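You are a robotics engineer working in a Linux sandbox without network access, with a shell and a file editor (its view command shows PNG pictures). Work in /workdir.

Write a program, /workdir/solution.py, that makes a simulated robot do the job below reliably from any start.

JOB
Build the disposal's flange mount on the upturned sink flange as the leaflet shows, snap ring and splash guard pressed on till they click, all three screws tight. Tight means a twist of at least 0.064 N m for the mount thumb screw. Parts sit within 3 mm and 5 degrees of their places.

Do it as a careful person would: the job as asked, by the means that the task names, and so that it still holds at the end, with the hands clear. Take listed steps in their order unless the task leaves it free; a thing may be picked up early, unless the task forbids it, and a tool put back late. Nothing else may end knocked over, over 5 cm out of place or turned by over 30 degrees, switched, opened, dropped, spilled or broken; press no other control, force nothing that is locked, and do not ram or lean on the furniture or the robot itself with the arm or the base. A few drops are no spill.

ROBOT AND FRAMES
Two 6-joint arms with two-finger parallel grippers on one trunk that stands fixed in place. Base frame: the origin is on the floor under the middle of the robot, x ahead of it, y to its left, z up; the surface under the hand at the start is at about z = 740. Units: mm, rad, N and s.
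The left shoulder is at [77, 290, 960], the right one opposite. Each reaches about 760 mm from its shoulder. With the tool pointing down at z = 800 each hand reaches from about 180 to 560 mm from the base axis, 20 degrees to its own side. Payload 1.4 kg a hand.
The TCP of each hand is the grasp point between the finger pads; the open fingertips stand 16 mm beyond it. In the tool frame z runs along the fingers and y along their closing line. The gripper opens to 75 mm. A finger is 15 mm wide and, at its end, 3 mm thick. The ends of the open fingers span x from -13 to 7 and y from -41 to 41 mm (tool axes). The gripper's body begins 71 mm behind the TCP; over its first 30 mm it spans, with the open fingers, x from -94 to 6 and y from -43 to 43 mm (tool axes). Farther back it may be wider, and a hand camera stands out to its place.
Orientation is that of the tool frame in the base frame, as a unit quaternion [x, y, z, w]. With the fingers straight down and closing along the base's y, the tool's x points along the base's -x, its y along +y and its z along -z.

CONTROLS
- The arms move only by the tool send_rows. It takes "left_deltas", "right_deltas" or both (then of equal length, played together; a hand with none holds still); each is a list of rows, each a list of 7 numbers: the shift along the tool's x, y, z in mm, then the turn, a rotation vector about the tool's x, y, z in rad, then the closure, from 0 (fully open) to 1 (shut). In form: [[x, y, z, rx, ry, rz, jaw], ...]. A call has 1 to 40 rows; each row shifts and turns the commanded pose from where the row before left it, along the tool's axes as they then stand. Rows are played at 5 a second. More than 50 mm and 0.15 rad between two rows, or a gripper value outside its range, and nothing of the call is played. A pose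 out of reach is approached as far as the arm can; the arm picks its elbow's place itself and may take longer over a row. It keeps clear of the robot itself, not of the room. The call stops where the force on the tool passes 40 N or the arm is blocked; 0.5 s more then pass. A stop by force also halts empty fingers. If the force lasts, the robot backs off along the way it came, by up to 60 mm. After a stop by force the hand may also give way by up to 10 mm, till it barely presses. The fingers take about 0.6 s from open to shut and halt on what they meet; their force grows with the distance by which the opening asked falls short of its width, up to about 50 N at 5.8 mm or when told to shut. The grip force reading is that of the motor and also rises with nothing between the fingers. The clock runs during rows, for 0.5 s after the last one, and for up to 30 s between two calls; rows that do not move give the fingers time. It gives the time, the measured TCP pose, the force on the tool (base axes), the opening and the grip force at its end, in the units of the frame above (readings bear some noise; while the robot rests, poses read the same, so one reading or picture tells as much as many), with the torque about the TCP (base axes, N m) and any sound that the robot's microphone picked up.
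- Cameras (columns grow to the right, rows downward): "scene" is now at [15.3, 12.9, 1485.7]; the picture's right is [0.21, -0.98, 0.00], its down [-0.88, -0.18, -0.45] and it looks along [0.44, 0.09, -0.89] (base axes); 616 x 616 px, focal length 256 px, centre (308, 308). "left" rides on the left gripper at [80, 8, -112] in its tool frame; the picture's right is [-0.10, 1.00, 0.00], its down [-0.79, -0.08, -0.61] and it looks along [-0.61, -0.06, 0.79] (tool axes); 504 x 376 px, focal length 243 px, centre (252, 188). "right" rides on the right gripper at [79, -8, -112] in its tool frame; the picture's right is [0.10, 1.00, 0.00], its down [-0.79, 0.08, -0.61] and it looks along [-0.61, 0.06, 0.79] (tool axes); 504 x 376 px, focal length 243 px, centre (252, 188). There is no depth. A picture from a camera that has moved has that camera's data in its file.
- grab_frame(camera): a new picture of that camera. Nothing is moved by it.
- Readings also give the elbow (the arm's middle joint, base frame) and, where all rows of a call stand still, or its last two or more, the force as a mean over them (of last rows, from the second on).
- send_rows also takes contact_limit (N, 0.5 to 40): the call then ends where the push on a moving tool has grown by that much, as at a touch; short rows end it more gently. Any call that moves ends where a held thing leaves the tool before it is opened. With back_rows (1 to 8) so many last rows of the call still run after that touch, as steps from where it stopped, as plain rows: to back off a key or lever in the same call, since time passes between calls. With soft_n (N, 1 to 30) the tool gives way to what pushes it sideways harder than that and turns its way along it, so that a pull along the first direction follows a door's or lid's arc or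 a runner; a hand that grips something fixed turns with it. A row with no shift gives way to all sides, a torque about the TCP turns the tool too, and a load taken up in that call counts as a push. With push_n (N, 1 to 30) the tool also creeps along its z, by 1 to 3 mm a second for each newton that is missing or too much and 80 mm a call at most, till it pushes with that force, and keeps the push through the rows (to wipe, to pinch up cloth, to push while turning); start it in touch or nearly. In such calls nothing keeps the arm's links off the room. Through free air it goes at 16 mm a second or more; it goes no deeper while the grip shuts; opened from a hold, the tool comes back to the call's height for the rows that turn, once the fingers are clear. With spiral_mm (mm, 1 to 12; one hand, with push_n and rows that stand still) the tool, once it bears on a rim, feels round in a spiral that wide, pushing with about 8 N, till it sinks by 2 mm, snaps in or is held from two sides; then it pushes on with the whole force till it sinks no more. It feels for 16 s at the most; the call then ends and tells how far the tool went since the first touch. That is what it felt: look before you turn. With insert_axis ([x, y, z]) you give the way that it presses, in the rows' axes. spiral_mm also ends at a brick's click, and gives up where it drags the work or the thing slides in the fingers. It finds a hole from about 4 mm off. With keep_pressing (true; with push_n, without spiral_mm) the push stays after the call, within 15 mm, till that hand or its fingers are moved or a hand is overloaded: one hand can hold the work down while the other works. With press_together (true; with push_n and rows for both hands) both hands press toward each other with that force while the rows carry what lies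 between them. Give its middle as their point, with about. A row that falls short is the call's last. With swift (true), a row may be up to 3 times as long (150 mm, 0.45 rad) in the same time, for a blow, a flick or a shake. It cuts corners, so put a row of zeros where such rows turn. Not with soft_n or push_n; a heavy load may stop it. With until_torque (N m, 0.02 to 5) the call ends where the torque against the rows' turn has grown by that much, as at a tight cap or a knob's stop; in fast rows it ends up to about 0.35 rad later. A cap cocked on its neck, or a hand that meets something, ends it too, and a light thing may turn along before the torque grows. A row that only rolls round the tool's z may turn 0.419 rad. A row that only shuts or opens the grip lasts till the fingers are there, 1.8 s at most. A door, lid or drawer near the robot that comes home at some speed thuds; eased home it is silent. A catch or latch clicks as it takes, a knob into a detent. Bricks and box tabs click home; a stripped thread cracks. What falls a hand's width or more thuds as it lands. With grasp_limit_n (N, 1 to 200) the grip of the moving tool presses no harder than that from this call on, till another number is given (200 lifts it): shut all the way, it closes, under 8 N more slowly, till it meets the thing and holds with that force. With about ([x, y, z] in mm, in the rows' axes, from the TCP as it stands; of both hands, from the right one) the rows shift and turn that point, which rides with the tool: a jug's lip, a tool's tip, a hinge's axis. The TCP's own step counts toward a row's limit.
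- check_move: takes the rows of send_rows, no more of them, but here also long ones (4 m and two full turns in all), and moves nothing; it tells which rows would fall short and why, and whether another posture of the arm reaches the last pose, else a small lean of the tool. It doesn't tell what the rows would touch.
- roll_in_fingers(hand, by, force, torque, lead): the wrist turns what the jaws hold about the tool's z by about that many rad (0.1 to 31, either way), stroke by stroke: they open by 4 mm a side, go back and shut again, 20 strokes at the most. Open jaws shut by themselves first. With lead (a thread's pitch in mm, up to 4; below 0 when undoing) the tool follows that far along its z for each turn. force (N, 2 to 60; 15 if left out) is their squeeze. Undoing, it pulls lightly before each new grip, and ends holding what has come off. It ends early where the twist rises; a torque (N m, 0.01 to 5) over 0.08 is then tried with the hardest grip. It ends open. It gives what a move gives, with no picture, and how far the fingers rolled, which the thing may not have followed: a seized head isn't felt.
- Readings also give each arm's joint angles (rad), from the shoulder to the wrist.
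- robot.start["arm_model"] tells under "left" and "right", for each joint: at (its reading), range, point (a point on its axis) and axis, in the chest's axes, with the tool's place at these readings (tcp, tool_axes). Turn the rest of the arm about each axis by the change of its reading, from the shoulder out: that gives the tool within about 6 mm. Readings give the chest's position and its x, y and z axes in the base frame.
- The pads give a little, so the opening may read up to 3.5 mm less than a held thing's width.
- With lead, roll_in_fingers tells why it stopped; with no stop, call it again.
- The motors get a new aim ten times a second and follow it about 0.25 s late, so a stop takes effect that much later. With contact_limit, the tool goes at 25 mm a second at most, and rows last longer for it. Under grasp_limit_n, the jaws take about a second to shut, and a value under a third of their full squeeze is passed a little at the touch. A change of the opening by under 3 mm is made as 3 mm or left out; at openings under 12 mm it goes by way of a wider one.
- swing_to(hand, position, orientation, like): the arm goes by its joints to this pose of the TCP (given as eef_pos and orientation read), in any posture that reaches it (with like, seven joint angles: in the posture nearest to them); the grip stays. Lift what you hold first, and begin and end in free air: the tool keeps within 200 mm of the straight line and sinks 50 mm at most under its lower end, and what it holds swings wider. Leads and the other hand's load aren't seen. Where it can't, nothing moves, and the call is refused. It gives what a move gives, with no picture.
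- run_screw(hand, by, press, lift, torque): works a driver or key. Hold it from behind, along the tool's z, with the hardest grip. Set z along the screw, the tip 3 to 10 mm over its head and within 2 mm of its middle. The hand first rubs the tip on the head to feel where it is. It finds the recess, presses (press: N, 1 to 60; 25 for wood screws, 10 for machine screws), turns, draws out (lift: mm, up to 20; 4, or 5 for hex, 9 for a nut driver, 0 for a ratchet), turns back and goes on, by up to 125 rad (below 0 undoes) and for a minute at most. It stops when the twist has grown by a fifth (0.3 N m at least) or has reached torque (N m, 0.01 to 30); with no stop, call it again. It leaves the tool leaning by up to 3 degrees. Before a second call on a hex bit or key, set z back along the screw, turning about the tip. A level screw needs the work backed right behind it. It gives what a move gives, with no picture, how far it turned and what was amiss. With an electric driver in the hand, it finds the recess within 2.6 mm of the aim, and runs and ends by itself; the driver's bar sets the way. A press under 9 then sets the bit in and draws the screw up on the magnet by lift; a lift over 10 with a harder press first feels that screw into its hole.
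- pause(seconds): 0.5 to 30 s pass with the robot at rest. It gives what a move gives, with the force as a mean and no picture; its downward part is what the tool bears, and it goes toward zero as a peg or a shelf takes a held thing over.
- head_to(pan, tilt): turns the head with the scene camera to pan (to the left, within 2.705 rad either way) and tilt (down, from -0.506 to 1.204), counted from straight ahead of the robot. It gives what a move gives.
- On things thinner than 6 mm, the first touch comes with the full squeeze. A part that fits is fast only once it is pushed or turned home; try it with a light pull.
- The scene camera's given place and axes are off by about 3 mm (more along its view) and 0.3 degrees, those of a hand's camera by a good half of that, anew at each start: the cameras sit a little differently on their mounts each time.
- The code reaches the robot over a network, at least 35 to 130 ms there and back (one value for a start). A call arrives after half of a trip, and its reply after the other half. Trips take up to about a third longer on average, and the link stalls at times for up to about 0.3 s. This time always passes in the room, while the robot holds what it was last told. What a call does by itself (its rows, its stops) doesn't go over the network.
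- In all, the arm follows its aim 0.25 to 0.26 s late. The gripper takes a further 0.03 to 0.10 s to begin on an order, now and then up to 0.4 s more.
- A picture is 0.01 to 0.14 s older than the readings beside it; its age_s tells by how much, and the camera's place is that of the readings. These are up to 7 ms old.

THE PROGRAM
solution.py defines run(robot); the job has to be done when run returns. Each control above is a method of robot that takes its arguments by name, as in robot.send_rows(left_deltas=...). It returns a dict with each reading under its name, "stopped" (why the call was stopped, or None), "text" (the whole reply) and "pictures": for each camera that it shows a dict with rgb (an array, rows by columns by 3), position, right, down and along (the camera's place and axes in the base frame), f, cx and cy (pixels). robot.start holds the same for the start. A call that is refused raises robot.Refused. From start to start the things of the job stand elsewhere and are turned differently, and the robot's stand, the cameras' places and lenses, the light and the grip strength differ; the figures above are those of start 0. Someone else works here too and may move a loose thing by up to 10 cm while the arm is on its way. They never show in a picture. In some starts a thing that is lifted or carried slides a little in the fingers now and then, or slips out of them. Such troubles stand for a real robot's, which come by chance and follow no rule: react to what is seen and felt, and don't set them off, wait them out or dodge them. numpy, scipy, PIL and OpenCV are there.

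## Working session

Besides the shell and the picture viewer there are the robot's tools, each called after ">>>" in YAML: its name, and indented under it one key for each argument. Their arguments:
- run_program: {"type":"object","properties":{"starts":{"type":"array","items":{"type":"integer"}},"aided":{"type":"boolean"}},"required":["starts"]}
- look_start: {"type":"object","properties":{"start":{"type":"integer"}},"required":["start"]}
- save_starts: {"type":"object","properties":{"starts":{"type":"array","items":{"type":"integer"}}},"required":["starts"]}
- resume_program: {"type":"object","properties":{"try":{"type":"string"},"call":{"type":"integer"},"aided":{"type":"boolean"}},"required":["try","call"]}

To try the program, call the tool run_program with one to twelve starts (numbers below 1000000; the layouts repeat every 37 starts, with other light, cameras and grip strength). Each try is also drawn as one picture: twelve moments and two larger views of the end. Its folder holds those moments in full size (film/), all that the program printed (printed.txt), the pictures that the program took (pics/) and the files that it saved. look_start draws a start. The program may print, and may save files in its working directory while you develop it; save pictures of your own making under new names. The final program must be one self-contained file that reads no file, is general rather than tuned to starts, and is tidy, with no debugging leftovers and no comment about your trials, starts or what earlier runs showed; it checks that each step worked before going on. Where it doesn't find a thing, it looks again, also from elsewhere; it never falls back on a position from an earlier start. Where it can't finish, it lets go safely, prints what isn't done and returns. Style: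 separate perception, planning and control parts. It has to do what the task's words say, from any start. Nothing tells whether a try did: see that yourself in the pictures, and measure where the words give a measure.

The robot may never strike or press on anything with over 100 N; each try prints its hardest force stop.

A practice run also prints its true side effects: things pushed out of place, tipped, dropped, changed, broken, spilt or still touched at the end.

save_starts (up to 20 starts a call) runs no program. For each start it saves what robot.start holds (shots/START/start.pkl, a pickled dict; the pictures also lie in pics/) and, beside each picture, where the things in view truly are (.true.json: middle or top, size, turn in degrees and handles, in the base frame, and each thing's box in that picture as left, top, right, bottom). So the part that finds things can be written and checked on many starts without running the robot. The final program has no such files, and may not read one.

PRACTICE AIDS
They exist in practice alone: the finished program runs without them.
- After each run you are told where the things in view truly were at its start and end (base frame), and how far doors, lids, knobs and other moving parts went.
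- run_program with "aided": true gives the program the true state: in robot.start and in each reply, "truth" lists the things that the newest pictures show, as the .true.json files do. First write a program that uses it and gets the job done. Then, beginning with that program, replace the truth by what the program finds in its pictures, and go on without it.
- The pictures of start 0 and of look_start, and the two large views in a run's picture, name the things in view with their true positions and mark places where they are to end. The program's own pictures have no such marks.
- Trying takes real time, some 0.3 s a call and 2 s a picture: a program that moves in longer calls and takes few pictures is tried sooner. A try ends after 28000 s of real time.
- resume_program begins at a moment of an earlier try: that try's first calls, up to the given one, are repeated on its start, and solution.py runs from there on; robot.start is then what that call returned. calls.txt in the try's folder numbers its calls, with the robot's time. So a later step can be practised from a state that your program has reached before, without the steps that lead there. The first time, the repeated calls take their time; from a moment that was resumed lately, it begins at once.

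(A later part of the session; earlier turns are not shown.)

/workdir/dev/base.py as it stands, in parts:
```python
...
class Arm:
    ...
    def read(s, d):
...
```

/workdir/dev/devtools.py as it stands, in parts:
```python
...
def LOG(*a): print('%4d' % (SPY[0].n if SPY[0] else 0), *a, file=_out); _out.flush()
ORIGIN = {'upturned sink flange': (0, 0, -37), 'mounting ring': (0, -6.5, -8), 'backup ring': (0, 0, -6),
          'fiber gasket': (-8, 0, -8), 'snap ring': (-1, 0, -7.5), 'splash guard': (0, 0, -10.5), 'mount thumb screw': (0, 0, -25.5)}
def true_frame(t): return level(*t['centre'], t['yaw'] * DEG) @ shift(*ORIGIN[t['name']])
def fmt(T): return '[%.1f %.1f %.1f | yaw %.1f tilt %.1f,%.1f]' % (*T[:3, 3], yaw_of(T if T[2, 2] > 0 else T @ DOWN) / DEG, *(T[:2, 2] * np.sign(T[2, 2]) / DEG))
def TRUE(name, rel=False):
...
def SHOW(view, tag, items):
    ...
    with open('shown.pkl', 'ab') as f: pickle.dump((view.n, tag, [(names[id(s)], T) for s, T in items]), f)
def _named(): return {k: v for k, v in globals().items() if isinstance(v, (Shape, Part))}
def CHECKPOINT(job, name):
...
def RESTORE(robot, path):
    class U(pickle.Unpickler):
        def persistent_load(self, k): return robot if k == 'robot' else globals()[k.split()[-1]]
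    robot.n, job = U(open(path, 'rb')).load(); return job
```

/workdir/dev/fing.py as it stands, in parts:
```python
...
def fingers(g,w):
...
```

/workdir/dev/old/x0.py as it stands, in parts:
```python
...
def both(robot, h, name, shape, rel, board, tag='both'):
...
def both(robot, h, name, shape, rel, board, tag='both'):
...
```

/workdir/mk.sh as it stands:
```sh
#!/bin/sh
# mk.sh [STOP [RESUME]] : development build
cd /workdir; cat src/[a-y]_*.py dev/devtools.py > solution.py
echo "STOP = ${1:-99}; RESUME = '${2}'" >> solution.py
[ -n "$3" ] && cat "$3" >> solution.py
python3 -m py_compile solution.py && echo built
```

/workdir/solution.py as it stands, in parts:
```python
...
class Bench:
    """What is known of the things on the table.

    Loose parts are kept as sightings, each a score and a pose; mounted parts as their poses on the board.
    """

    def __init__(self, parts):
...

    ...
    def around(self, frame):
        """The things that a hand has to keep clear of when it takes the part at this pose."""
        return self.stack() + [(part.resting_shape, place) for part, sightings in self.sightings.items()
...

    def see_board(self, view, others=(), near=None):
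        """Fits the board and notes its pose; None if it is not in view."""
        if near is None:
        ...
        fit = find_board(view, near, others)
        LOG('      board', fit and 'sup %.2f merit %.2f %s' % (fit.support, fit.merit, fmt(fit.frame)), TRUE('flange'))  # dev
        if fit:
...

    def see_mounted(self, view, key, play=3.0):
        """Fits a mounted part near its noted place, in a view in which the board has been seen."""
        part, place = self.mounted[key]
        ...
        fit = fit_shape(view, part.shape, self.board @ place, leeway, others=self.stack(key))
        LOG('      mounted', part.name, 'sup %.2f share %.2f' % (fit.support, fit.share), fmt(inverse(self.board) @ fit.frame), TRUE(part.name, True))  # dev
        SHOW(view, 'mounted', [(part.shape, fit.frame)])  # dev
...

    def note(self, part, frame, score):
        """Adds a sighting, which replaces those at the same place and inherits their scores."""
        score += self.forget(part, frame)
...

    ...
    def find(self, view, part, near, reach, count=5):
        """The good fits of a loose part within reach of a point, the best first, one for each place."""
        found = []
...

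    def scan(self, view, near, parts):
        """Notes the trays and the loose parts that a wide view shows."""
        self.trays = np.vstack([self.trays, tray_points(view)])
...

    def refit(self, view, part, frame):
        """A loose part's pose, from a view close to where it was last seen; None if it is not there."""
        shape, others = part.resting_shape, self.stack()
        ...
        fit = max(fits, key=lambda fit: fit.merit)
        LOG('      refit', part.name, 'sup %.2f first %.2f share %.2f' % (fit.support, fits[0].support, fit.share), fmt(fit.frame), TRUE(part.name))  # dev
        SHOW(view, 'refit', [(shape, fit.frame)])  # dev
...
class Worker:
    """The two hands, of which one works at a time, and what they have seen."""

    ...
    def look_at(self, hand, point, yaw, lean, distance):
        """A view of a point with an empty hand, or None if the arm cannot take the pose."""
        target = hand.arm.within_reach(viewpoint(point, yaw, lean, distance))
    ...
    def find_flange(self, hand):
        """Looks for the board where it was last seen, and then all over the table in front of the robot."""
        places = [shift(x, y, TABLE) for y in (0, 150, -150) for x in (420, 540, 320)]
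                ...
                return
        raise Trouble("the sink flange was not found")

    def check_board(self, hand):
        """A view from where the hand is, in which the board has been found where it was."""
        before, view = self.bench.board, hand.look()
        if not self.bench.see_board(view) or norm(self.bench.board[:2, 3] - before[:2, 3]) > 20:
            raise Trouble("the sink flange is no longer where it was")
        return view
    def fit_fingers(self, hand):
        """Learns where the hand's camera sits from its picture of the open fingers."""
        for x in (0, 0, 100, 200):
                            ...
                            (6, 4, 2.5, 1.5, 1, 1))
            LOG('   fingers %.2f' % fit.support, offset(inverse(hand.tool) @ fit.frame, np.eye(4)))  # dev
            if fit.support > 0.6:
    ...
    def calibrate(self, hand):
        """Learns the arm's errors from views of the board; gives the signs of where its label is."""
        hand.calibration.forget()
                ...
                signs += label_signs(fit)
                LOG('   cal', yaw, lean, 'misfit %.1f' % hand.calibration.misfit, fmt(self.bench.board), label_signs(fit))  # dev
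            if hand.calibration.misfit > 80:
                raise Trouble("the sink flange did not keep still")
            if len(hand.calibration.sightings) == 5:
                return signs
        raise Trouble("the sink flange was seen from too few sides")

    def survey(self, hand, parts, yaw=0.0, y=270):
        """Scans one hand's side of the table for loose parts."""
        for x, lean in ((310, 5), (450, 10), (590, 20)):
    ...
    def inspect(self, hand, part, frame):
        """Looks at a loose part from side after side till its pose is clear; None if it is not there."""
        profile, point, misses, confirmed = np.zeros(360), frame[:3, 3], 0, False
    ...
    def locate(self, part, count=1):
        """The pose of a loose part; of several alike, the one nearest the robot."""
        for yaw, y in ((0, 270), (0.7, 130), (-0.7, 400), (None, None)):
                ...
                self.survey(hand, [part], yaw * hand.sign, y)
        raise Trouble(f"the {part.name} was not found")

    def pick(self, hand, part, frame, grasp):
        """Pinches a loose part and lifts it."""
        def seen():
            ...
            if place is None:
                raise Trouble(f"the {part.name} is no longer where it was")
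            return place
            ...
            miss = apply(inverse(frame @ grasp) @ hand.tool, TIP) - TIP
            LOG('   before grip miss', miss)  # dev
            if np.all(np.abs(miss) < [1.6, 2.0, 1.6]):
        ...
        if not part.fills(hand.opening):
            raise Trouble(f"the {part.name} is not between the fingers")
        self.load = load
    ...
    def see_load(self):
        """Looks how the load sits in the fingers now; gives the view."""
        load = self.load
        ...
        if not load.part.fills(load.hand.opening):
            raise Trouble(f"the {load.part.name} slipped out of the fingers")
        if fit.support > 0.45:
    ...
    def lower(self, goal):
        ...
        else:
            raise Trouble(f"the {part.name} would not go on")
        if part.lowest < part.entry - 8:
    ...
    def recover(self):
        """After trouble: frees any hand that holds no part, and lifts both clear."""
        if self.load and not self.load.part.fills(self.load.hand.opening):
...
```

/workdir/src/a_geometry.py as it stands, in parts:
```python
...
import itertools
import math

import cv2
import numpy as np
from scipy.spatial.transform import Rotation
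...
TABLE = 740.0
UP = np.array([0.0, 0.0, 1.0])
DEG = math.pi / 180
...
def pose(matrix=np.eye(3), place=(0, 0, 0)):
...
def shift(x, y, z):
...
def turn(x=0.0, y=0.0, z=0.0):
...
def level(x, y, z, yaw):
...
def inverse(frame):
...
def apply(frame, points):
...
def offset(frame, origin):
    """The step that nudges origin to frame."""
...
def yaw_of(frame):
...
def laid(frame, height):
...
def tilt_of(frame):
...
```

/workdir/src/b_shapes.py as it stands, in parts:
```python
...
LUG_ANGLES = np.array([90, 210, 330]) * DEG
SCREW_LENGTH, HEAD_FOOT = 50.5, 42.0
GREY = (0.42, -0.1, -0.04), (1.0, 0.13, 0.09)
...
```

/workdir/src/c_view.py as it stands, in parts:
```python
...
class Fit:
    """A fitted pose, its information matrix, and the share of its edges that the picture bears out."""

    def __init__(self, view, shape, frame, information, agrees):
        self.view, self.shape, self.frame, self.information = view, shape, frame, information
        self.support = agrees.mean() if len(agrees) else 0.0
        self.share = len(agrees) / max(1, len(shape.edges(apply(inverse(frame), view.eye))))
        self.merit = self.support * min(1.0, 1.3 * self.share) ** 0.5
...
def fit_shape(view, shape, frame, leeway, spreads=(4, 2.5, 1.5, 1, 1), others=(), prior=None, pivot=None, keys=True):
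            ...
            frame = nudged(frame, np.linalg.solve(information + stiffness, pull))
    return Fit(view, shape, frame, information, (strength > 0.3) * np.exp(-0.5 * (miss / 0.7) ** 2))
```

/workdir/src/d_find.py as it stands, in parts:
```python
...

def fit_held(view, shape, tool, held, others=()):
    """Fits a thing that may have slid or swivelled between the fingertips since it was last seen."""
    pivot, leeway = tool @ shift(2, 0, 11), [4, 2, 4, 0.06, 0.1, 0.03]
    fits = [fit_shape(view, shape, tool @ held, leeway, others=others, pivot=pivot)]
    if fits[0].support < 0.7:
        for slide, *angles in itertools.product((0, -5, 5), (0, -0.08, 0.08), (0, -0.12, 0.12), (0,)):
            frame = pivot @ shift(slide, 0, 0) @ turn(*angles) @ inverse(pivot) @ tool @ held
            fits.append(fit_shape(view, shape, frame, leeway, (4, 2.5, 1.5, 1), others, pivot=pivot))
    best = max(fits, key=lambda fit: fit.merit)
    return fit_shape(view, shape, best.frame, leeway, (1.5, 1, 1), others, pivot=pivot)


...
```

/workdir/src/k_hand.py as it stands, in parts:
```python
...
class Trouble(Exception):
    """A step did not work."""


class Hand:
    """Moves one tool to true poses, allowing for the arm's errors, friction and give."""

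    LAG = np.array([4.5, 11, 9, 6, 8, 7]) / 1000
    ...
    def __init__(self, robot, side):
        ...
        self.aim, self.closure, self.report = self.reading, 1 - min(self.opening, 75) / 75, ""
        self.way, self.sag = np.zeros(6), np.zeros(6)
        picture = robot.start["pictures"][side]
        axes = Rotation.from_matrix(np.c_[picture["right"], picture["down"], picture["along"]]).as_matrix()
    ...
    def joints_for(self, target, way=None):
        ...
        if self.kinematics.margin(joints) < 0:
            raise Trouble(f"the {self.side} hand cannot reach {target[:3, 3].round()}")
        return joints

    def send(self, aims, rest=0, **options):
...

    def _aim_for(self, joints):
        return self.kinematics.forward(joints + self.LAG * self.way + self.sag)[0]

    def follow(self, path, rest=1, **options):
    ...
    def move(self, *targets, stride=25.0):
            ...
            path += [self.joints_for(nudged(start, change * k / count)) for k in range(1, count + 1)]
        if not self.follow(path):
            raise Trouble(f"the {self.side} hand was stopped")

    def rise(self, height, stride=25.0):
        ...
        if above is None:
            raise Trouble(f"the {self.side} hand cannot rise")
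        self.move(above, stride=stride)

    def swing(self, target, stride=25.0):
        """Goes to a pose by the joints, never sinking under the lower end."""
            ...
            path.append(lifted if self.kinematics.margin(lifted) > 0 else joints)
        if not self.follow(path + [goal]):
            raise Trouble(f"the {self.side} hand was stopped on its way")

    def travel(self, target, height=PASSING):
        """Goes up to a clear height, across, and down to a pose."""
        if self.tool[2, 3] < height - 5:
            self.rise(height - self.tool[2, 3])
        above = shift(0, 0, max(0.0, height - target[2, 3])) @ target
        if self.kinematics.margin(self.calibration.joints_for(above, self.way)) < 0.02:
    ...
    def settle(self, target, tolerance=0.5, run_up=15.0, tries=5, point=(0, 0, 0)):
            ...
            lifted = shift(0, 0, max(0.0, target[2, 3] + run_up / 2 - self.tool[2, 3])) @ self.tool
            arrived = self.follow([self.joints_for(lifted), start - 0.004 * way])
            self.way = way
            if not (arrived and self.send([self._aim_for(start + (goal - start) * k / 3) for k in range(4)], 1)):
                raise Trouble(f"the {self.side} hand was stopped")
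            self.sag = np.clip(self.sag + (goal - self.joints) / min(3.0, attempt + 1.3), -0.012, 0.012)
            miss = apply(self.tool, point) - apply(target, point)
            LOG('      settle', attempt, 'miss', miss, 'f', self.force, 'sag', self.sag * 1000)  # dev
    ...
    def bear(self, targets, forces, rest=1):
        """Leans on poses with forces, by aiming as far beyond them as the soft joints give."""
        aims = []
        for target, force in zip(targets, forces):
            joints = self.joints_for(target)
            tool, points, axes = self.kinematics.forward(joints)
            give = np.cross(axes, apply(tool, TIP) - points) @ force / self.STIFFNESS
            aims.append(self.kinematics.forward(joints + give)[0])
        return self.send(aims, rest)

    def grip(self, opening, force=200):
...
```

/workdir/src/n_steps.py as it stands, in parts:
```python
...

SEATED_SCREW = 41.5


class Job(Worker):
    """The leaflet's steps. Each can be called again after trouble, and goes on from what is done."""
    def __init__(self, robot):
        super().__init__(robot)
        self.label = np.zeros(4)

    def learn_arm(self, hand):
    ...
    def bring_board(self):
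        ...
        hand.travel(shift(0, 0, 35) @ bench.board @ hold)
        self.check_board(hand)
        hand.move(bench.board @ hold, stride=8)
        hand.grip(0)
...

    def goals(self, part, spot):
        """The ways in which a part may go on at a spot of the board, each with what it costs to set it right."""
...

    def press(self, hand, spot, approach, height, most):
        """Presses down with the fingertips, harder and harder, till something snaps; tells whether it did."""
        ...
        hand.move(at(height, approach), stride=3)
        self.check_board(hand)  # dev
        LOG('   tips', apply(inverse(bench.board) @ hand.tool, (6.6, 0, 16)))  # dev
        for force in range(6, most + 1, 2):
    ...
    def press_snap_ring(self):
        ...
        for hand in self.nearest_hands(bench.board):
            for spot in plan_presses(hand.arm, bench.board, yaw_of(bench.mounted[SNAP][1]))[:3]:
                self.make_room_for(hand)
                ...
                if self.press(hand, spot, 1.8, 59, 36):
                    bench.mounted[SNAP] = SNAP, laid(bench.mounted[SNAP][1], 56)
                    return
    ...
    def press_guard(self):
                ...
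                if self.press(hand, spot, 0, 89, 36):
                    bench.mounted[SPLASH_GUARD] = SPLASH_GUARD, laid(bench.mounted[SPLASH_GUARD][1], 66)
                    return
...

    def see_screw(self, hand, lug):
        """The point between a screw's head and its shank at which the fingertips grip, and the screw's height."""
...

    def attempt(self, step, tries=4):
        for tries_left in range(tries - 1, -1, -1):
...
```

```bash
cd /workdir; cp -r src dev/old/src_038; cat > src/h_plan.py <<'E'


# ======================================================================
# Planning: grasps, viewpoints and paths
# ======================================================================

TIP = np.array([4.6, 0, 16.0])
PASSING = 900.0
ROUND = range(0, 360, 15)


def attitude(yaw, lean):
    """The tool pointing down, its camera side turned by yaw from the robot and its wrist leaning to that side."""
    return turn(z=yaw) @ DOWN @ turn(y=-lean)


def tips_at(point, yaw, lean, x=TIP[0]):
    return shift(*point) @ attitude(yaw, lean) @ shift(-x, 0, -TIP[2])


def viewpoint(point, yaw, lean, distance):
    """A tool pose from which the hand's camera sees a point just short of the fingertips."""
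    facing = attitude(yaw, lean)
    place = point - apply(facing, [80 - distance * math.sin(20 * DEG), 0, distance * math.cos(20 * DEG) - 112])
    return pose(facing, (*place[:2], max(place[2], TABLE + 135)))


def hand_points(opening):
    """Points on the outline of the fingers, the gripper's body and the camera, in the tool frame."""
    points = [(104, y, -108) for y in (-15, 15)]
    points += [(x, y, -71) for x in (7, -27, -60, -94) for y in (-67, -33, 0, 33, 67)]
    for z, thickness in ((16, 2), (12, 2.5), (8, 3.2), (0, 4.7), (-10, 6.6), (-20, 10), (-32, 15), (-45, 20)):
        back = min(2.6, 0.95 * z - 14)
        points += [(x, sign * (opening / 2 + y), z) for sign in (-1, 1)
                   for x, y in ((6.6, 0), (6.6, thickness), (back / 2 + 3.3, thickness / 2), (back, 1))]
    return np.array(points, float)


@dataclass
class Pinch:
    """A way to hold a ring's wall, or at radius 0 a screw's head, with the fingertips at a height on the part."""

    radius: float
    azimuths: Sequence[int]
    tips: float
    opening: float
    widths: tuple

    def grasps(self, lean):
        """The tool's poses on the part."""
        return [turn(z=azimuth * DEG) @ tips_at((self.radius, 0, self.tips), flip * math.pi / 2, lean,
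                                                1 + 8 * max(0.0, lean))
                for azimuth in self.azimuths for flip in (-1, 1)]

    def holds(self, opening):
        return self.widths[0] <= opening <= self.widths[1]


@dataclass(eq=False)
class Part:
    """A loose part. Heights are those of its underside over the table.

    It lies about so high and tilted by so much. On the board it starts on at its entry, is let go at its
    lowest, and comes to rest at its seat. The spare pinch only serves to turn it where it lies.
    """

    name: str
    shape: Shape
    weight: float
    lying: float
    sway: float
    entry: float
    lowest: float
    seat: float
    pinch: Pinch
    spare: Optional[Pinch] = None

    @property
    def resting_shape(self):
        return SCREW_IN_SLEEVE if self.shape is SCREW else self.shape

    def leeway(self, spread, keys=False):
        turning = keys and self.shape in (GASKET, MOUNTING_RING)
        return [spread, spread, 6, self.sway, self.sway, 0.06 if turning else 0.001]

    def yaws(self):
        """The yaws that it may have on the board, each with a cost if it is not as the leaflet shows."""
        step = 360 // self.shape.folds if self.shape.folds else ROUND.step
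        return [(yaw * DEG, 0 if yaw % step == 0 else 10 + abs(wrap(yaw, step)) / 100) for yaw in ROUND]


BETWEEN_LUGS = [lug + gap for lug in (90, 210, 330) for gap in (30, 45, 60, 75, 90)]
FIBER_GASKET = Part("fiber gasket", GASKET, 0.3, 11, 0.08, 74, 35, 34, Pinch(74.3, [0], 5, 22, (0.7, 6)),
                    Pinch(51, ROUND[3:-2], -0.5, 34, (13, 21)))
BACKUP = Part("backup ring", BACKUP_RING, 1.6, 4, 0.03, 74, 39, 37, Pinch(66.6, ROUND, 4.5, 22, (0.7, 6)))
MOUNTING = Part("mounting ring", MOUNTING_RING, 2.1, 4, 0.03, 74, 69, 40, Pinch(46.6, BETWEEN_LUGS, 7, 26, (4, 11)))
SNAP = Part("snap ring", SNAP_RING, 0.2, 10, 0.12, 74, 69, 58, Pinch(46.6, [0], 7, 22, (0.7, 6)),
            Pinch(44.8, ROUND[3:-2], -0.5, 22, (1.5, 7)))
THUMB_SCREW = Part("thumb screw", SCREW, 0.3, 7, 0.02, 56, 47, 47.5, Pinch(0, ROUND[:12], 39.5, 34, (15, 23)))
SPLASH_GUARD = Part("splash guard", GUARD, 0.5, 4, 0.03, 74, 68, 68, Pinch(35.6, ROUND, 13.5, 22, (1.5, 8)))
PARTS = FIBER_GASKET, BACKUP, MOUNTING, SNAP, THUMB_SCREW, SPLASH_GUARD


class Arm:
    """Tells how well one arm can take a pose.

    Cupboards may hang beside the work, so the wrist keeps within a span that is about as wide as the trays lie.
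    """

    def __init__(self, kinematics, calibration):
        self.kinematics, self.calibration, self.body = kinematics, calibration, Shape()
        self.span, self.clearance = 345.0, 9.0
        self.body.solid(-1, 9000, 0, 878, (158 - 9000, 0))
        self.body.solid(-1, 60, 0, 1060, kinematics.base[:2])

    def work_over(self, trays):
        if len(trays):
            self.span = max(self.span, np.percentile(trays[:, 1] * np.sign(self.kinematics.base[1]), 99) + 20)

    def heading(self, point):
        return math.atan2(*(point[:2] - self.kinematics.base[:2])[::-1])

    def distance(self, point):
        return norm(point[:2] - self.kinematics.base[:2])

    def strain(self, tool, opening=0.0, obstacles=(), room=3.0):
        """0 for an easy pose, up to about 2 near the arm's limits, and infinite for one that it cannot take."""
        joints = self.calibration.joints_for(tool, passes=1)
        margin, points = self.kinematics.margin(joints), hand_points(opening)
        outside = abs(apply(tool, self.kinematics.wrist)[1]) - self.span
        if margin < 0.06 or outside > 40:
            return math.inf
        body = self.body.gap(apply(self.kinematics.forward(joints)[0], points)) - self.clearance
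        gap = min((shape.gap(apply(inverse(frame) @ tool, points)) for shape, frame in obstacles), default=99)
        if body < 0 or gap < room:
            return math.inf
        return sum(max(0.0, cost) for cost in (1.2 - 3 * margin, 2 - body / 8, 0.6 - 0.1 * (gap - room), outside / 15))

    def within_reach(self, tool):
        """The pose, or else the nearest one toward the middle of the arm's range; None if there is none."""
        heading = self.heading(tool[:3, 3])
        easy = self.kinematics.base[:2] + 330 * np.array([math.cos(heading), math.sin(heading)])
        way = np.array([max(easy[0], 350), np.clip(easy[1], -220, 220)]) - tool[:2, 3]
        poses = (shift(*share * way, 0) @ tool for share in np.linspace(0, 1, 2 + int(norm(way) / 15)))
        return next((frame for frame in poses if self.strain(frame, 30) < 1.1), None)


class Transfer:
    """Plans how one arm takes a part from where it lies to one of its goals, which are given with their costs."""

    LEANS = (0, 0), (10, 0.1), (20, 0.5), (-10, 0.8), (27, 1.2), (35, 2.5)

    def __init__(self, arm, part, around_start, around_goal):
        self.arm, self.part, self.around_start, self.around_goal = arm, part, around_start, around_goal
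        self.known = {}

    def _strain(self, tool, lift, opening, obstacles):
        key = (lift, opening, *np.round(tool[:3].ravel() * 100).astype(int))
        if key not in self.known:
            self.known[key] = self.arm.strain(tool, opening, obstacles)
            if self.known[key] < math.inf:
                self.known[key] += self.arm.strain(shift(0, 0, lift) @ tool, opening)
        return self.known[key]

    def _taking(self, tool, pinch):
        return self._strain(tool, 60, pinch.opening, self.around_start)

    def _easiest(self, pinch, start, goals, giving):
        best = math.inf, None
        for lean, lean_cost in self.LEANS:
            for grasp in pinch.grasps(lean * DEG) if lean_cost < best[0] else ():
                taking = lean_cost + self._taking(start @ grasp, pinch)
                for goal, goal_cost in goals:
                    if taking + goal_cost < best[0]:
                        cost = taking + goal_cost + giving(goal @ grasp)
                        best = min(best, (cost, grasp), key=lambda option: option[0])
        return best

    def direct(self, start, goals):
        """The least cost, and its grasp."""
        pinch = self.part.pinch
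        return self._easiest(pinch, start, goals,
                             lambda tool: self._strain(tool, 40, 14 + pinch.widths[1], self.around_goal))

    def plan(self, start, goals, may_turn):
        """The cost, the pinch and the grasp; and the pose in which to lay the part down first, if that is easier."""
        cost, grasp = self.direct(start, goals)
        best = cost, self.part.pinch, grasp, None
        for pinch, extra in ((self.part.pinch, 1.5), (self.part.spare, 4)) if may_turn and self.part.spare else ():
            for angle in ROUND[1:]:
                turned = start @ turn(z=angle * DEG)
                onward = extra + abs(wrap(angle, 360)) / 1000 + self.direct(turned, goals[:1])[0]
                if onward < best[0]:
                    cost, grasp = self._easiest(pinch, start, [(turned, onward)],
                                                lambda tool: self._taking(tool, pinch))
                    best = min(best, (cost, pinch, grasp, turned), key=lambda option: option[0])
        return best


def plan_drag(arms, board, trays):
    """The pull toward the robot after which both arms work best on the board.

    The board keeps off the trays, and comes hardly nearer than they lie, so that it stays on the table.
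    """
    def covered(frame):
        local = apply(inverse(frame), np.c_[trays, np.full(len(trays), TABLE)])
        return (np.abs(local[:, :2]).max(1) < 108).sum()

    def cost(pull):
        near, far = sorted(arm.distance(board[:3, 3] + pull) for arm in arms)
        return max(0, near - 440) + 0.7 * max(0, far - 510) + 0.1 * norm(pull) + 12 * pull.any()

    front = apply(board, [(x, y, 0) for x in (-100, 100) for y in (-100, 100)])[:, 0].min()
    room = min(board[0, 3] - 380, front - np.percentile(trays[:, 0], 1) + 30) if len(trays) else 0
    pulls = [np.zeros(3)]
    for angle in np.arange(-30, 31, 10) * DEG:
        for length in range(20, 111, 5):
            pull = -length * np.array([math.cos(angle), math.sin(angle), 0])
            if -pull[0] > room or covered(shift(*pull) @ board) > covered(board) + 3:
                break
            pulls.append(pull)
    return min(pulls, key=cost)


def plan_hold(arm, board, pull, tips, obstacles):
    """The pinch of the neck's wall, relative to the board, by which the arm can best pull the board; or None."""
    ahead = (math.atan2(pull[1], pull[0]) - yaw_of(board)) / DEG

    def cost(option):
        tool = board @ option[0]
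        return option[1] * DEG + arm.strain(tool, 22, obstacles) + arm.strain(shift(0, 0, 40) @ tool) \
            + arm.strain(shift(*pull) @ tool, 22)

    best = min(((grasp, abs(side) + lean) for side in range(-60, 61, 15) for lean in (0, 10, 20)
                for grasp in Pinch(40.5, [ahead + side], tips, 22, (2, 8)).grasps(lean * DEG)), key=cost)
    return best[0] if cost(best) < math.inf else None


def plan_presses(arm, board, ear):
    """Poses, the best first, in which the open fingertips straddle the neck as near its middle as they can."""
    def straddle(azimuth, distance, z):
        return board @ turn(z=azimuth) @ tips_at((distance, 0, z), 0, 0, 6.6)

    def cost(azimuth):
        tool = straddle(azimuth, 19, 59)
        if min(abs(wrap(azimuth + side * 61 * DEG - ear)) for side in (-1, 1)) < 24 * DEG:
            return math.inf
        return arm.strain(tool, 75) + arm.strain(shift(0, 0, 50) @ tool, 75) + arm.distance(tool[:3, 3]) / 100

    options, chosen = sorted((cost(azimuth), azimuth) for azimuth in np.array(ROUND) * DEG), []
    for value, azimuth in options:
        if value < math.inf and all(abs(wrap(azimuth - other)) > 40 * DEG for other in chosen):
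            chosen.append(azimuth)
    return [inverse(board) @ straddle(azimuth, 19, 0) for azimuth in chosen]


def over_head(head, yaw, lean):
    """The tool's pose that has a screw's head between the fingertips."""
    return tips_at(head, yaw, lean, 8 * lean)


def plan_stroke(arm, head, obstacles):
    """The tool's lean, and its yaws over the longest clockwise turn that it can give a screw's head."""
    best = 0, []
    for lean in (0, 8 * DEG, 14 * DEG):
        run = []
        for yaw in arm.heading(head) + np.arange(104, -105, -8) * DEG:
            tool = over_head(head, yaw, lean)
            fits = arm.strain(tool, 34, obstacles) + arm.strain(shift(0, 0, 30) @ tool) < math.inf
            run = run + [yaw] if fits else []
            best = max(best, (lean, run), key=lambda option: len(option[1]))
        if len(best[1]) >= 20:
            break
    return best


def plan_nudge(arms, board, opening):
    """The arm, lug and tool pose on the board at which the closing jaws take a screw's head to its place."""
    def cost(option):
        arm, _, grasp = option
        tool = board @ grasp
        return arm.strain(tool, opening) + arm.strain(shift(0, 0, 30) @ tool) + arm.distance(tool[:3, 3]) / 300

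    options = [(arm, lug, turn(z=lug) @ over_head((LUG_RING, 0, SEATED_SCREW + THUMB_SCREW.pinch.tips), yaw, 0))
               for arm in arms for lug in LUG_ANGLES for yaw in (0, math.pi)]
    best = min(options, key=cost)
    return best if cost(best) < math.inf else None
E
python3 - <<'E'
def sub(f,a,b):
    s=open(f).read(); assert s.count(a)==1,(f,a,s.count(a)); open(f,'w').write(s.replace(a,b))
sub('src/a_geometry.py','import math\n','import math\nfrom dataclasses import dataclass\nfrom typing import Optional, Sequence\n')
sub('src/b_shapes.py','SCREW_LENGTH, HEAD_FOOT = 50.5, 42.0','SCREW_LENGTH, HEAD_FOOT, SEATED_SCREW = 50.5, 42.0, 41.5')
# Fit: support of the key edges
sub('src/c_view.py','''    """A fitted pose, its information matrix, and the share of its edges that the picture bears out."""

    def __init__(self, view, shape, frame, information, agrees):
        self.view, self.shape, self.frame, self.information = view, shape, frame, information
        self.support = agrees.mean() if len(agrees) else 0.0
''','''    """A fitted pose, its information matrix, and the shares of its edges and key edges that the picture bears out."""

    def __init__(self, view, shape, frame, information, agrees, keys):
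        self.view, self.shape, self.frame, self.information = view, shape, frame, information
        self.support = agrees.mean() if len(agrees) else 0.0
        self.keyed = agrees[keys].sum() / max(12, keys.sum())
''')
sub('src/c_view.py','np.exp(-0.5 * (miss / 0.7) ** 2))','np.exp(-0.5 * (miss / 0.7) ** 2), rows[:, 13] > 0)')
sub('src/d_find.py','''def fit_held(view, shape, tool, held, others=()):
    """Fits a thing that may have slid or swivelled between the fingertips since it was last seen."""
    pivot, leeway = tool @ shift(2, 0, 11), [4, 2, 4, 0.06, 0.1, 0.03]
    fits = [fit_shape(view, shape, tool @ held, leeway, others=others, pivot=pivot)]
    if fits[0].support < 0.7:
        for slide, *angles in itertools.product((0, -5, 5), (0, -0.08, 0.08), (0, -0.12, 0.12), (0,)):
            frame = pivot @ shift(slide, 0, 0) @ turn(*angles) @ inverse(pivot) @ tool @ held
            fits.append(fit_shape(view, shape, frame, leeway, (4, 2.5, 1.5, 1), others, pivot=pivot))
    best = max(fits, key=lambda fit: fit.merit)
    return fit_shape(view, shape, best.frame, leeway, (1.5, 1, 1), others, pivot=pivot)
''','''def fit_held(view, shape, tool, held, gripped, others=()):
    """Fits a thing that may have slid or swivelled between the fingertips.

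    The fingers hide the sides of a screw's head, so that its distance is taken from how it was gripped.
    """
    pivot = tool @ shift(2, 0, 11)

    def fit_from(frame, spreads):
        if shape is SCREW:
            return fit_shape(view, shape, frame, [0.3, 1.5, 1, 0.03, 0.04, 0.001], spreads, others, tool @ gripped, pivot)
        return fit_shape(view, shape, frame, [4, 2, 4, 0.06, 0.1, 0.03], spreads, others, pivot=pivot)

    fits = [fit_from(tool @ held, (4, 2.5, 1.5, 1, 1))]
    if fits[0].support < 0.7:
        for slide, *angles in itertools.product((0, -5, 5), (0, -0.08, 0.08), (0, -0.12, 0.12), (0,)):
            frame = pivot @ shift(slide, 0, 0) @ turn(*angles) @ inverse(pivot) @ tool @ held
            fits.append(fit_from(frame, (4, 2.5, 1.5, 1)))
    return fit_from(max(fits, key=lambda fit: fit.merit).frame, (1.5, 1, 1))
''')
E
cat > src/e_bench.py <<'E'


class Bench:
    """What is known of the things on the table.

    Loose parts are kept as sightings, each a score and a pose; mounted parts as their poses on the board,
    and the screws as their heights in the lugs of the mounting ring.
    """

    def __init__(self, parts):
        self.board, self.trays = None, np.zeros((0, 2))
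        self.sightings, self.mounted, self.screws = {part: [] for part in parts}, {}, {}

    def foot(self, lug=None):
        """The frame on the table under the neck, or under a lug."""
        if lug is None:
            return self.board
        return self.board @ laid(self.mounted[MOUNTING], 0) @ turn(z=lug) @ shift(LUG_RING, 0, 0)

    def place_of(self, part, lug=None):
        return self.board @ self.mounted[part] if lug is None else self.foot(lug) @ shift(0, 0, self.screws[lug])

    def stack(self, without=None):
        """The board and what is on it, but for one part or one lug's screw, as shapes with their poses."""
        return ([(BOARD, self.board)]
                + [(part.shape, self.place_of(part)) for part in self.mounted if part is not without]
                + [(SCREW, self.place_of(THUMB_SCREW, lug)) for lug in self.screws if lug != without])

    def around(self, frame):
        """The things that a hand has to keep clear of when it takes the part at this pose."""
        return self.stack() + [(part.resting_shape, place) for part, sightings in self.sightings.items()
                               for score, place in sightings if score > 0.6 and norm(place[:2, 3] - frame[:2, 3]) > 30]

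    def see_board(self, view, others=(), near=None):
        """Fits the board and notes its pose; None if it is not in view."""
        if near is None:
            near, others = self.board, list(others) + self.stack()[1:]
        fit = find_board(view, near, others)
        LOG('      board', fit and 'sup %.2f merit %.2f %s' % (fit.support, fit.merit, fmt(fit.frame)), TRUE('flange'))  # dev
        if fit:
            SHOW(view, 'board', [(BOARD, fit.frame)])  # dev
            self.board = fit.frame
        return fit

    def track_board(self, view, others=()):
        """The same from close by, where little of it shows, after a short move of the hand."""
        fit = fit_shape(view, BOARD, self.board, [2, 2, 1, 0.006, 0.006, 0.008], (3, 2, 1.2, 1),
                        list(others) + self.stack()[1:])
        LOG('      track', 'sup %.2f share %.2f key %.2f %s' % (fit.support, fit.share, fit.keyed, fmt(fit.frame)), TRUE('flange'))  # dev
        if fit.support < 0.6 or fit.share < 0.15:
            return self.see_board(view, others)
        SHOW(view, 'track', [(BOARD, fit.frame)])  # dev
        self.board = fit.frame
        return fit

    def see_mounted(self, view, part, lug=None, play=3.0):
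        """Fits a mounted part near its noted place, in a view in which the board has been seen."""
        leeway = [1.0, 1.0, play, 0.03, 0.03, part.leeway(0, True)[5]]
        fit = fit_shape(view, part.shape, self.place_of(part, lug), leeway,
                        others=self.stack(part if lug is None else lug))
        LOG('      mounted', part.name, 'sup %.2f share %.2f' % (fit.support, fit.share), fmt(inverse(self.board) @ fit.frame), TRUE(part.name, True))  # dev
        SHOW(view, 'mounted', [(part.shape, fit.frame)])  # dev
        return fit

    def see_lugs(self, view, others=()):
        """Notes how the mounting ring, with its screws, is turned now; tells whether that is clear."""
        noted, fits = self.mounted[MOUNTING], []
        for change in sorted(range(-56, 57, 7), key=abs):
            self.mounted[MOUNTING] = level(0, 0, MOUNTING.seat, yaw_of(noted) + change * DEG)
            fits.append(fit_shape(view, MOUNTING_RING, self.place_of(MOUNTING), [1, 1, 0.15, 0.002, 0.002, 0.05],
                                  others=list(others) + self.stack(MOUNTING)))
            if fits[-1].keyed > 0.6:
                break
        best = max(fits, key=lambda fit: fit.keyed)
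        clear = best.keyed > 0.45
        self.mounted[MOUNTING] = laid(inverse(self.board) @ best.frame, MOUNTING.seat) if clear else noted
        LOG('      lugs', 'sup %.2f key %.2f first %.2f n %d' % (best.support, best.keyed, fits[0].keyed, len(fits)), fmt(inverse(self.board) @ best.frame), TRUE('mounting ring', True))  # dev
        SHOW(view, 'lugs', [(MOUNTING_RING, best.frame)])  # dev
        return clear

    def note(self, part, frame, score):
        """Adds a sighting, which replaces those at the same place and inherits their scores."""
        score += self.forget(part, frame)
        self.sightings[part].append((score, frame))

    def forget(self, part, frame):
        same = [norm(place[:2, 3] - frame[:2, 3]) < 25 for _, place in self.sightings[part]]
        score = sum(score for (score, _), here in zip(self.sightings[part], same) if here)
        self.sightings[part] = [sighting for sighting, here in zip(self.sightings[part], same) if not here]
        return score

    def find(self, view, part, near, reach, count=5):
        """The good fits of a loose part within reach of a point, the best first, one for each place."""
        found = []
        for fit in search(view, part.resting_shape, shift(*near[:2], TABLE + part.lying), reach, part.leeway(10),
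                          self.stack(), count):
            place = fit.frame[:3, 3]
            if (fit.support > 0.55 and fit.merit > 0.45 and norm(place[:2] - self.board[:2, 3]) > 90
                    and all(norm(place - other.frame[:3, 3]) > 25 for other in found)):
                found.append(fit)
                LOG('      found', part.name, 'sup %.2f merit %.2f' % (fit.support, fit.merit), fmt(fit.frame), TRUE(part.name))  # dev
        SHOW(view, 'find', [(part.resting_shape, fit.frame) for fit in found])  # dev
        return found

    def scan(self, view, near, parts):
        """Notes the trays and the loose parts that a wide view shows."""
        self.trays = np.vstack([self.trays, tray_points(view)])
        for part in parts:
            for fit in self.find(view, part, near, 330, 14 if part.shape is SCREW else 6):
                self.note(part, fit.frame, fit.merit)

    def refit(self, view, part, frame):
        """A loose part's pose, from a view close to where it was last seen; None if it is not there."""
        shape, others = part.resting_shape, self.stack()
        fits = [fit_shape(view, shape, frame, part.leeway(4, True), others=others)]
        if fits[0].support < 0.7:
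            fits += search(view, shape, frame, 20, part.leeway(6, True), others, 4, keys=True)
        fit = max(fits, key=lambda fit: fit.merit)
        LOG('      refit', part.name, 'sup %.2f first %.2f share %.2f' % (fit.support, fits[0].support, fit.share), fmt(fit.frame), TRUE(part.name))  # dev
        SHOW(view, 'refit', [(shape, fit.frame)])  # dev
        return fit.frame if fit.support > 0.5 and fit.has_colour(others) else None
E
python3 - <<'E'
def sub(f,a,b):
    s=open(f).read(); assert s.count(a)==1,(f,a,s.count(a)); open(f,'w').write(s.replace(a,b))
f='src/k_hand.py'
sub(f,'''    """A step did not work."""
''','''    """A step did not work."""


class OutOfReach(Trouble):
    """The arm cannot take a pose."""
''')
sub(f,"self.way, self.sag = np.zeros(6), np.zeros(6)\n        picture","self.way, self.sag, self.load = np.zeros(6), np.zeros(6), None\n        picture")
sub(f,'''            raise Trouble(f"the {self.side} hand cannot reach {target[:3, 3].round()}")
        return joints
''','''            raise OutOfReach(f"the {self.side} hand cannot reach {target[:3, 3].round()}")
        return joints
''')
sub(f,'''    def _aim_for(self, joints):
        return self.kinematics.forward(joints + self.LAG * self.way + self.sag)[0]
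''','''    def _give(self, joints, force, point):
        """How far the soft joints give when the tool exerts a force at a point."""
        tool, points, axes = self.kinematics.forward(joints)
        return np.cross(axes, apply(tool, point) - points) @ force / self.STIFFNESS

    def _aim_for(self, joints):
        lift = self._give(joints, self.load.part.weight * UP, self.load.held[:3, 3]) if self.load else 0
        return self.kinematics.forward(joints + self.LAG * self.way + self.sag + lift)[0]

    def _insist(self, played):
        if played:
            return
        if "out of reach" in self.report:
            self.arm.clearance += 4
            raise OutOfReach(f"the {self.side} hand fell short")
        raise Trouble(f"the {self.side} hand was stopped")
''')
sub(f,'''        if not self.follow(path):
            raise Trouble(f"the {self.side} hand was stopped")
''','''        self._insist(self.follow(path))
''')
sub(f,'''        if not self.follow(path + [goal]):
            raise Trouble(f"the {self.side} hand was stopped on its way")
''','''        self._insist(self.follow(path + [goal]))
''')
sub(f,'''            raise Trouble(f"the {self.side} hand cannot rise")''','''            raise OutOfReach(f"the {self.side} hand cannot rise")''')
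sub(f,'''            raise Trouble(f"the {self.side} hand cannot reach {target[:3, 3].round()}")
        self.swing''','''            raise OutOfReach(f"the {self.side} hand cannot reach {target[:3, 3].round()}")
        self.swing''')
sub(f,'''            arrived = self.follow([self.joints_for(lifted), start - 0.004 * way])
            self.way = way
            if not (arrived and self.send([self._aim_for(start + (goal - start) * k / 3) for k in range(4)], 1)):
                raise Trouble(f"the {self.side} hand was stopped")
            self.sag = np.clip(self.sag + (goal - self.joints) / min(3.0, attempt + 1.3), -0.012, 0.012)
''','''            self._insist(self.follow([self.joints_for(lifted), start - 0.004 * way]))
            self.way = way
            self._insist(self.send([self._aim_for(start + (goal - start) * k / 3) for k in range(4)], 1))
            self.sag = np.clip(self.sag + (goal - self.joints) / min(3.0, attempt + 1.3), -0.016, 0.016)
''')
sub(f,'''        aims = []
        for target, force in zip(targets, forces):
            joints = self.joints_for(target)
            tool, points, axes = self.kinematics.forward(joints)
            give = np.cross(axes, apply(tool, TIP) - points) @ force / self.STIFFNESS
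            aims.append(self.kinematics.forward(joints + give)[0])
        return self.send(aims, rest)
''','''        path = [self.joints_for(target) for target in targets]
        return self.send([self.kinematics.forward(joints + self._give(joints, force, TIP))[0]
                          for joints, force in zip(path, forces)], rest)
''')
E
cat > src/m_job.py <<'E'


# ======================================================================
# Control: looking round and moving parts
# ======================================================================

class Load:
    """A part in a hand: where it was taken from, and its pose in the tool frame when gripped and now."""

    def __init__(self, hand, part, pinch, origin):
        self.hand, self.part, self.pinch, self.origin = hand, part, pinch, origin
        self.gripped = self.held = inverse(hand.tool) @ origin

    @property
    def frame(self):
        return self.hand.tool @ self.held

    @property
    def carrying_height(self):
        return TABLE + 112 + self.hand.tool[2, 3] - self.frame[2, 3]

    def tool_for(self, frame):
        return frame @ inverse(self.held)

    def is_lower(self, by):
        """Takes in that it is lower than it looked, and so farther along the camera's line of sight."""
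        ray = self.frame[:3, 3] - self.hand.calibration.camera(self.hand.tool)[:3, 3]
        self.gripped = self.held = inverse(self.hand.tool) @ shift(*ray * by / -ray[2]) @ self.frame


class Worker:
    """The two hands, of which one works at a time, and what they have seen."""

    SIDES = (0, 20), (70, 20), (-70, 20), (35, 30), (-35, 30), (100, 10), (-100, 10), (0, 0)

    def __init__(self, robot):
        self.hands = Hand(robot, "left"), Hand(robot, "right")
        self.bench = Bench(PARTS)

    @property
    def load(self):
        return self.hands[0].load or self.hands[1].load

    def load_shapes(self):
        return [(self.load.part.shape, self.load.frame)] if self.load else []

    def nearest_hands(self, frame):
        return sorted(self.hands, key=lambda hand: hand.arm.distance(frame[:3, 3]))

    def make_room_for(self, hand):
        for other in self.hands:
            if other is not hand:
                other.park()

    def look_at(self, hand, point, yaw, lean, distance):
        """A view of a point with an empty hand, or None if the arm cannot take the pose."""
        target = hand.arm.within_reach(viewpoint(point, yaw, lean, distance))
        if target is None:
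            return None
        self.make_room_for(hand)
        if hand.closure < 1:
            hand.lift_to(TABLE + 135)
            hand.grip(0)
        try:
            hand.travel(target, TABLE + 135)
        except OutOfReach:
            return None
        return hand.look()

    def find_flange(self, hand):
        """Looks for the board where it was last seen, and then all over the table in front of the robot."""
        places = [shift(x, y, TABLE) for y in (0, 150, -150) for x in (420, 540, 320)]
        if self.bench.board is not None:
            places = [self.bench.board] + [pose(self.bench.board, place[:3, 3]) for place in places]
        for place in places:
            point = place[:3, 3]
            view = self.look_at(hand, point, hand.arm.heading(point) / 2, 10 * DEG, 390)
            if view and self.bench.see_board(view, near=None if place is self.bench.board else place):
                return
        raise Trouble("the sink flange was not found")

    def check_board(self, hand, close=False):
        """A view from where the hand is, in which the board has been found where it was."""
        before, view = self.bench.board, self.see_load() if hand.load else hand.look()
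        seen = (self.bench.track_board if close else self.bench.see_board)(view, self.load_shapes())
        if not seen or norm(self.bench.board[:2, 3] - before[:2, 3]) > 20:
            raise Trouble("the sink flange is no longer where it was")
        return view

    def fit_fingers(self, hand):
        """Learns where the hand's camera sits from its picture of the open fingers."""
        for x in (0, 0, 100, 200):
            view = hand.look()
            view.blocked[:] = False
            fit = fit_shape(view, finger_shape(hand.opening), hand.tool, [2, 2, 2, 0.002, 0.002, 0.002],
                            (6, 4, 2.5, 1.5, 1, 1))
            LOG('   fingers %.2f' % fit.support, offset(inverse(hand.tool) @ fit.frame, np.eye(4)))  # dev
            if fit.support > 0.6:
                hand.calibration.mount = inverse(fit.frame) @ view.camera
                return
            hand.travel(pose(DOWN, (300 + x, hand.sign * 330, 920)))

    def calibrate(self, hand):
        """Learns the arm's errors from views of the board; gives the signs of where its label is."""
        hand.calibration.forget()
        self.find_flange(hand)
        signs = np.zeros(4)
        for yaw, lean in ((0, 30), (55, 0), (-45, 5), (-90, 30), (-115, 5), (-20, 15), (-70, 15)):
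            view = self.look_at(hand, apply(self.bench.board, (0, 0, 20)), hand.sign * yaw * DEG, lean * DEG, 300)
            fit = view and self.bench.see_board(view)
            if fit:
                hand.calibration.learn(hand.joints, hand.way, fit)
                self.bench.board = hand.calibration.board
                signs += label_signs(fit)
                LOG('   cal', yaw, lean, 'misfit %.1f' % hand.calibration.misfit, fmt(self.bench.board), label_signs(fit))  # dev
            if hand.calibration.misfit > 80:
                raise Trouble("the sink flange did not keep still")
            if len(hand.calibration.sightings) == 5:
                return signs
        raise Trouble("the sink flange was seen from too few sides")

    def survey(self, hand, parts, yaw=0.0, y=270):
        """Scans one hand's side of the table for loose parts."""
        for x, lean in ((310, 5), (450, 10), (590, 20)):
            point = np.array([x, hand.sign * y, TABLE])
            view = self.look_at(hand, point, yaw, lean * DEG, 380)
            if view:
                self.bench.scan(view, point, parts)

    def inspect(self, hand, part, frame):
        """Looks at a loose part from side after side till its pose is clear; None if it is not there."""
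        profile, point, misses, confirmed = np.zeros(360), frame[:3, 3], 0, False
        for yaw, lean in self.SIDES:
            view = self.look_at(hand, point, hand.arm.heading(point) + yaw * DEG, lean * DEG, 250)
            if not view:
                continue
            fits = self.bench.find(view, part, point, 25) or self.bench.find(view, part, point, 140, 8)
            if not fits:
                misses += 1
                if misses >= 2 + 2 * confirmed:
                    break
                continue
            centred, point, confirmed = norm(fits[0].frame[:2, 3] - point[:2]) < 25, fits[0].frame[:3, 3], True
            if not centred:
                profile[:] = 0
            found = read_turn(fits[0], profile, self.bench.stack()) if part.shape.folds else fits[0].frame
            if found is not None and centred:
                return found
        return None

    def locate(self, part, count=1):
        """The pose of a loose part; of several alike, the one nearest the robot."""
        for yaw, y in ((0, 270), (0.7, 130), (-0.7, 400), (None, None)):
            while self.bench.sightings[part]:
                likeliest = sorted(self.bench.sightings[part], key=lambda sighting: -sighting[0])[:count]
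                frame = min((place for _, place in likeliest), key=lambda place: place[0, 3])
                found = self.inspect(self.nearest_hands(frame)[0], part, frame)
                self.bench.forget(part, frame)
                if found is not None:
                    self.bench.note(part, found, 2.0)
                    return found
            for hand in self.hands if y else ():
                self.survey(hand, [part], yaw * hand.sign, y)
        raise Trouble(f"the {part.name} was not found")

    def pick(self, hand, part, frame, pinch, grasp):
        """Pinches a loose part and lifts it."""
        def seen():
            place = self.bench.refit(hand.look(), part, frame)
            if place is None:
                raise Trouble(f"the {part.name} is no longer where it was")
            return place

        self.make_room_for(hand)
        hand.grip(pinch.opening)
        hand.travel(shift(0, 0, 60) @ frame @ grasp, TABLE + 135)
        frame = seen()
        hand.move(shift(0, 0, 25) @ frame @ grasp)
        frame = seen()
        for _ in range(3):
            hand.settle(frame @ grasp, 1.0, run_up=22, tries=3)
            frame = seen()
            miss = apply(inverse(frame @ grasp) @ hand.tool, TIP) - TIP
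            LOG('   before grip miss', miss)  # dev
            if np.all(np.abs(miss) < [1.6, 2.0, 1.6]):
                break
        load = Load(hand, part, pinch, frame)
        hand.grip(0)
        LOG('   gripped', hand.opening)  # dev
        if not pinch.holds(hand.opening):
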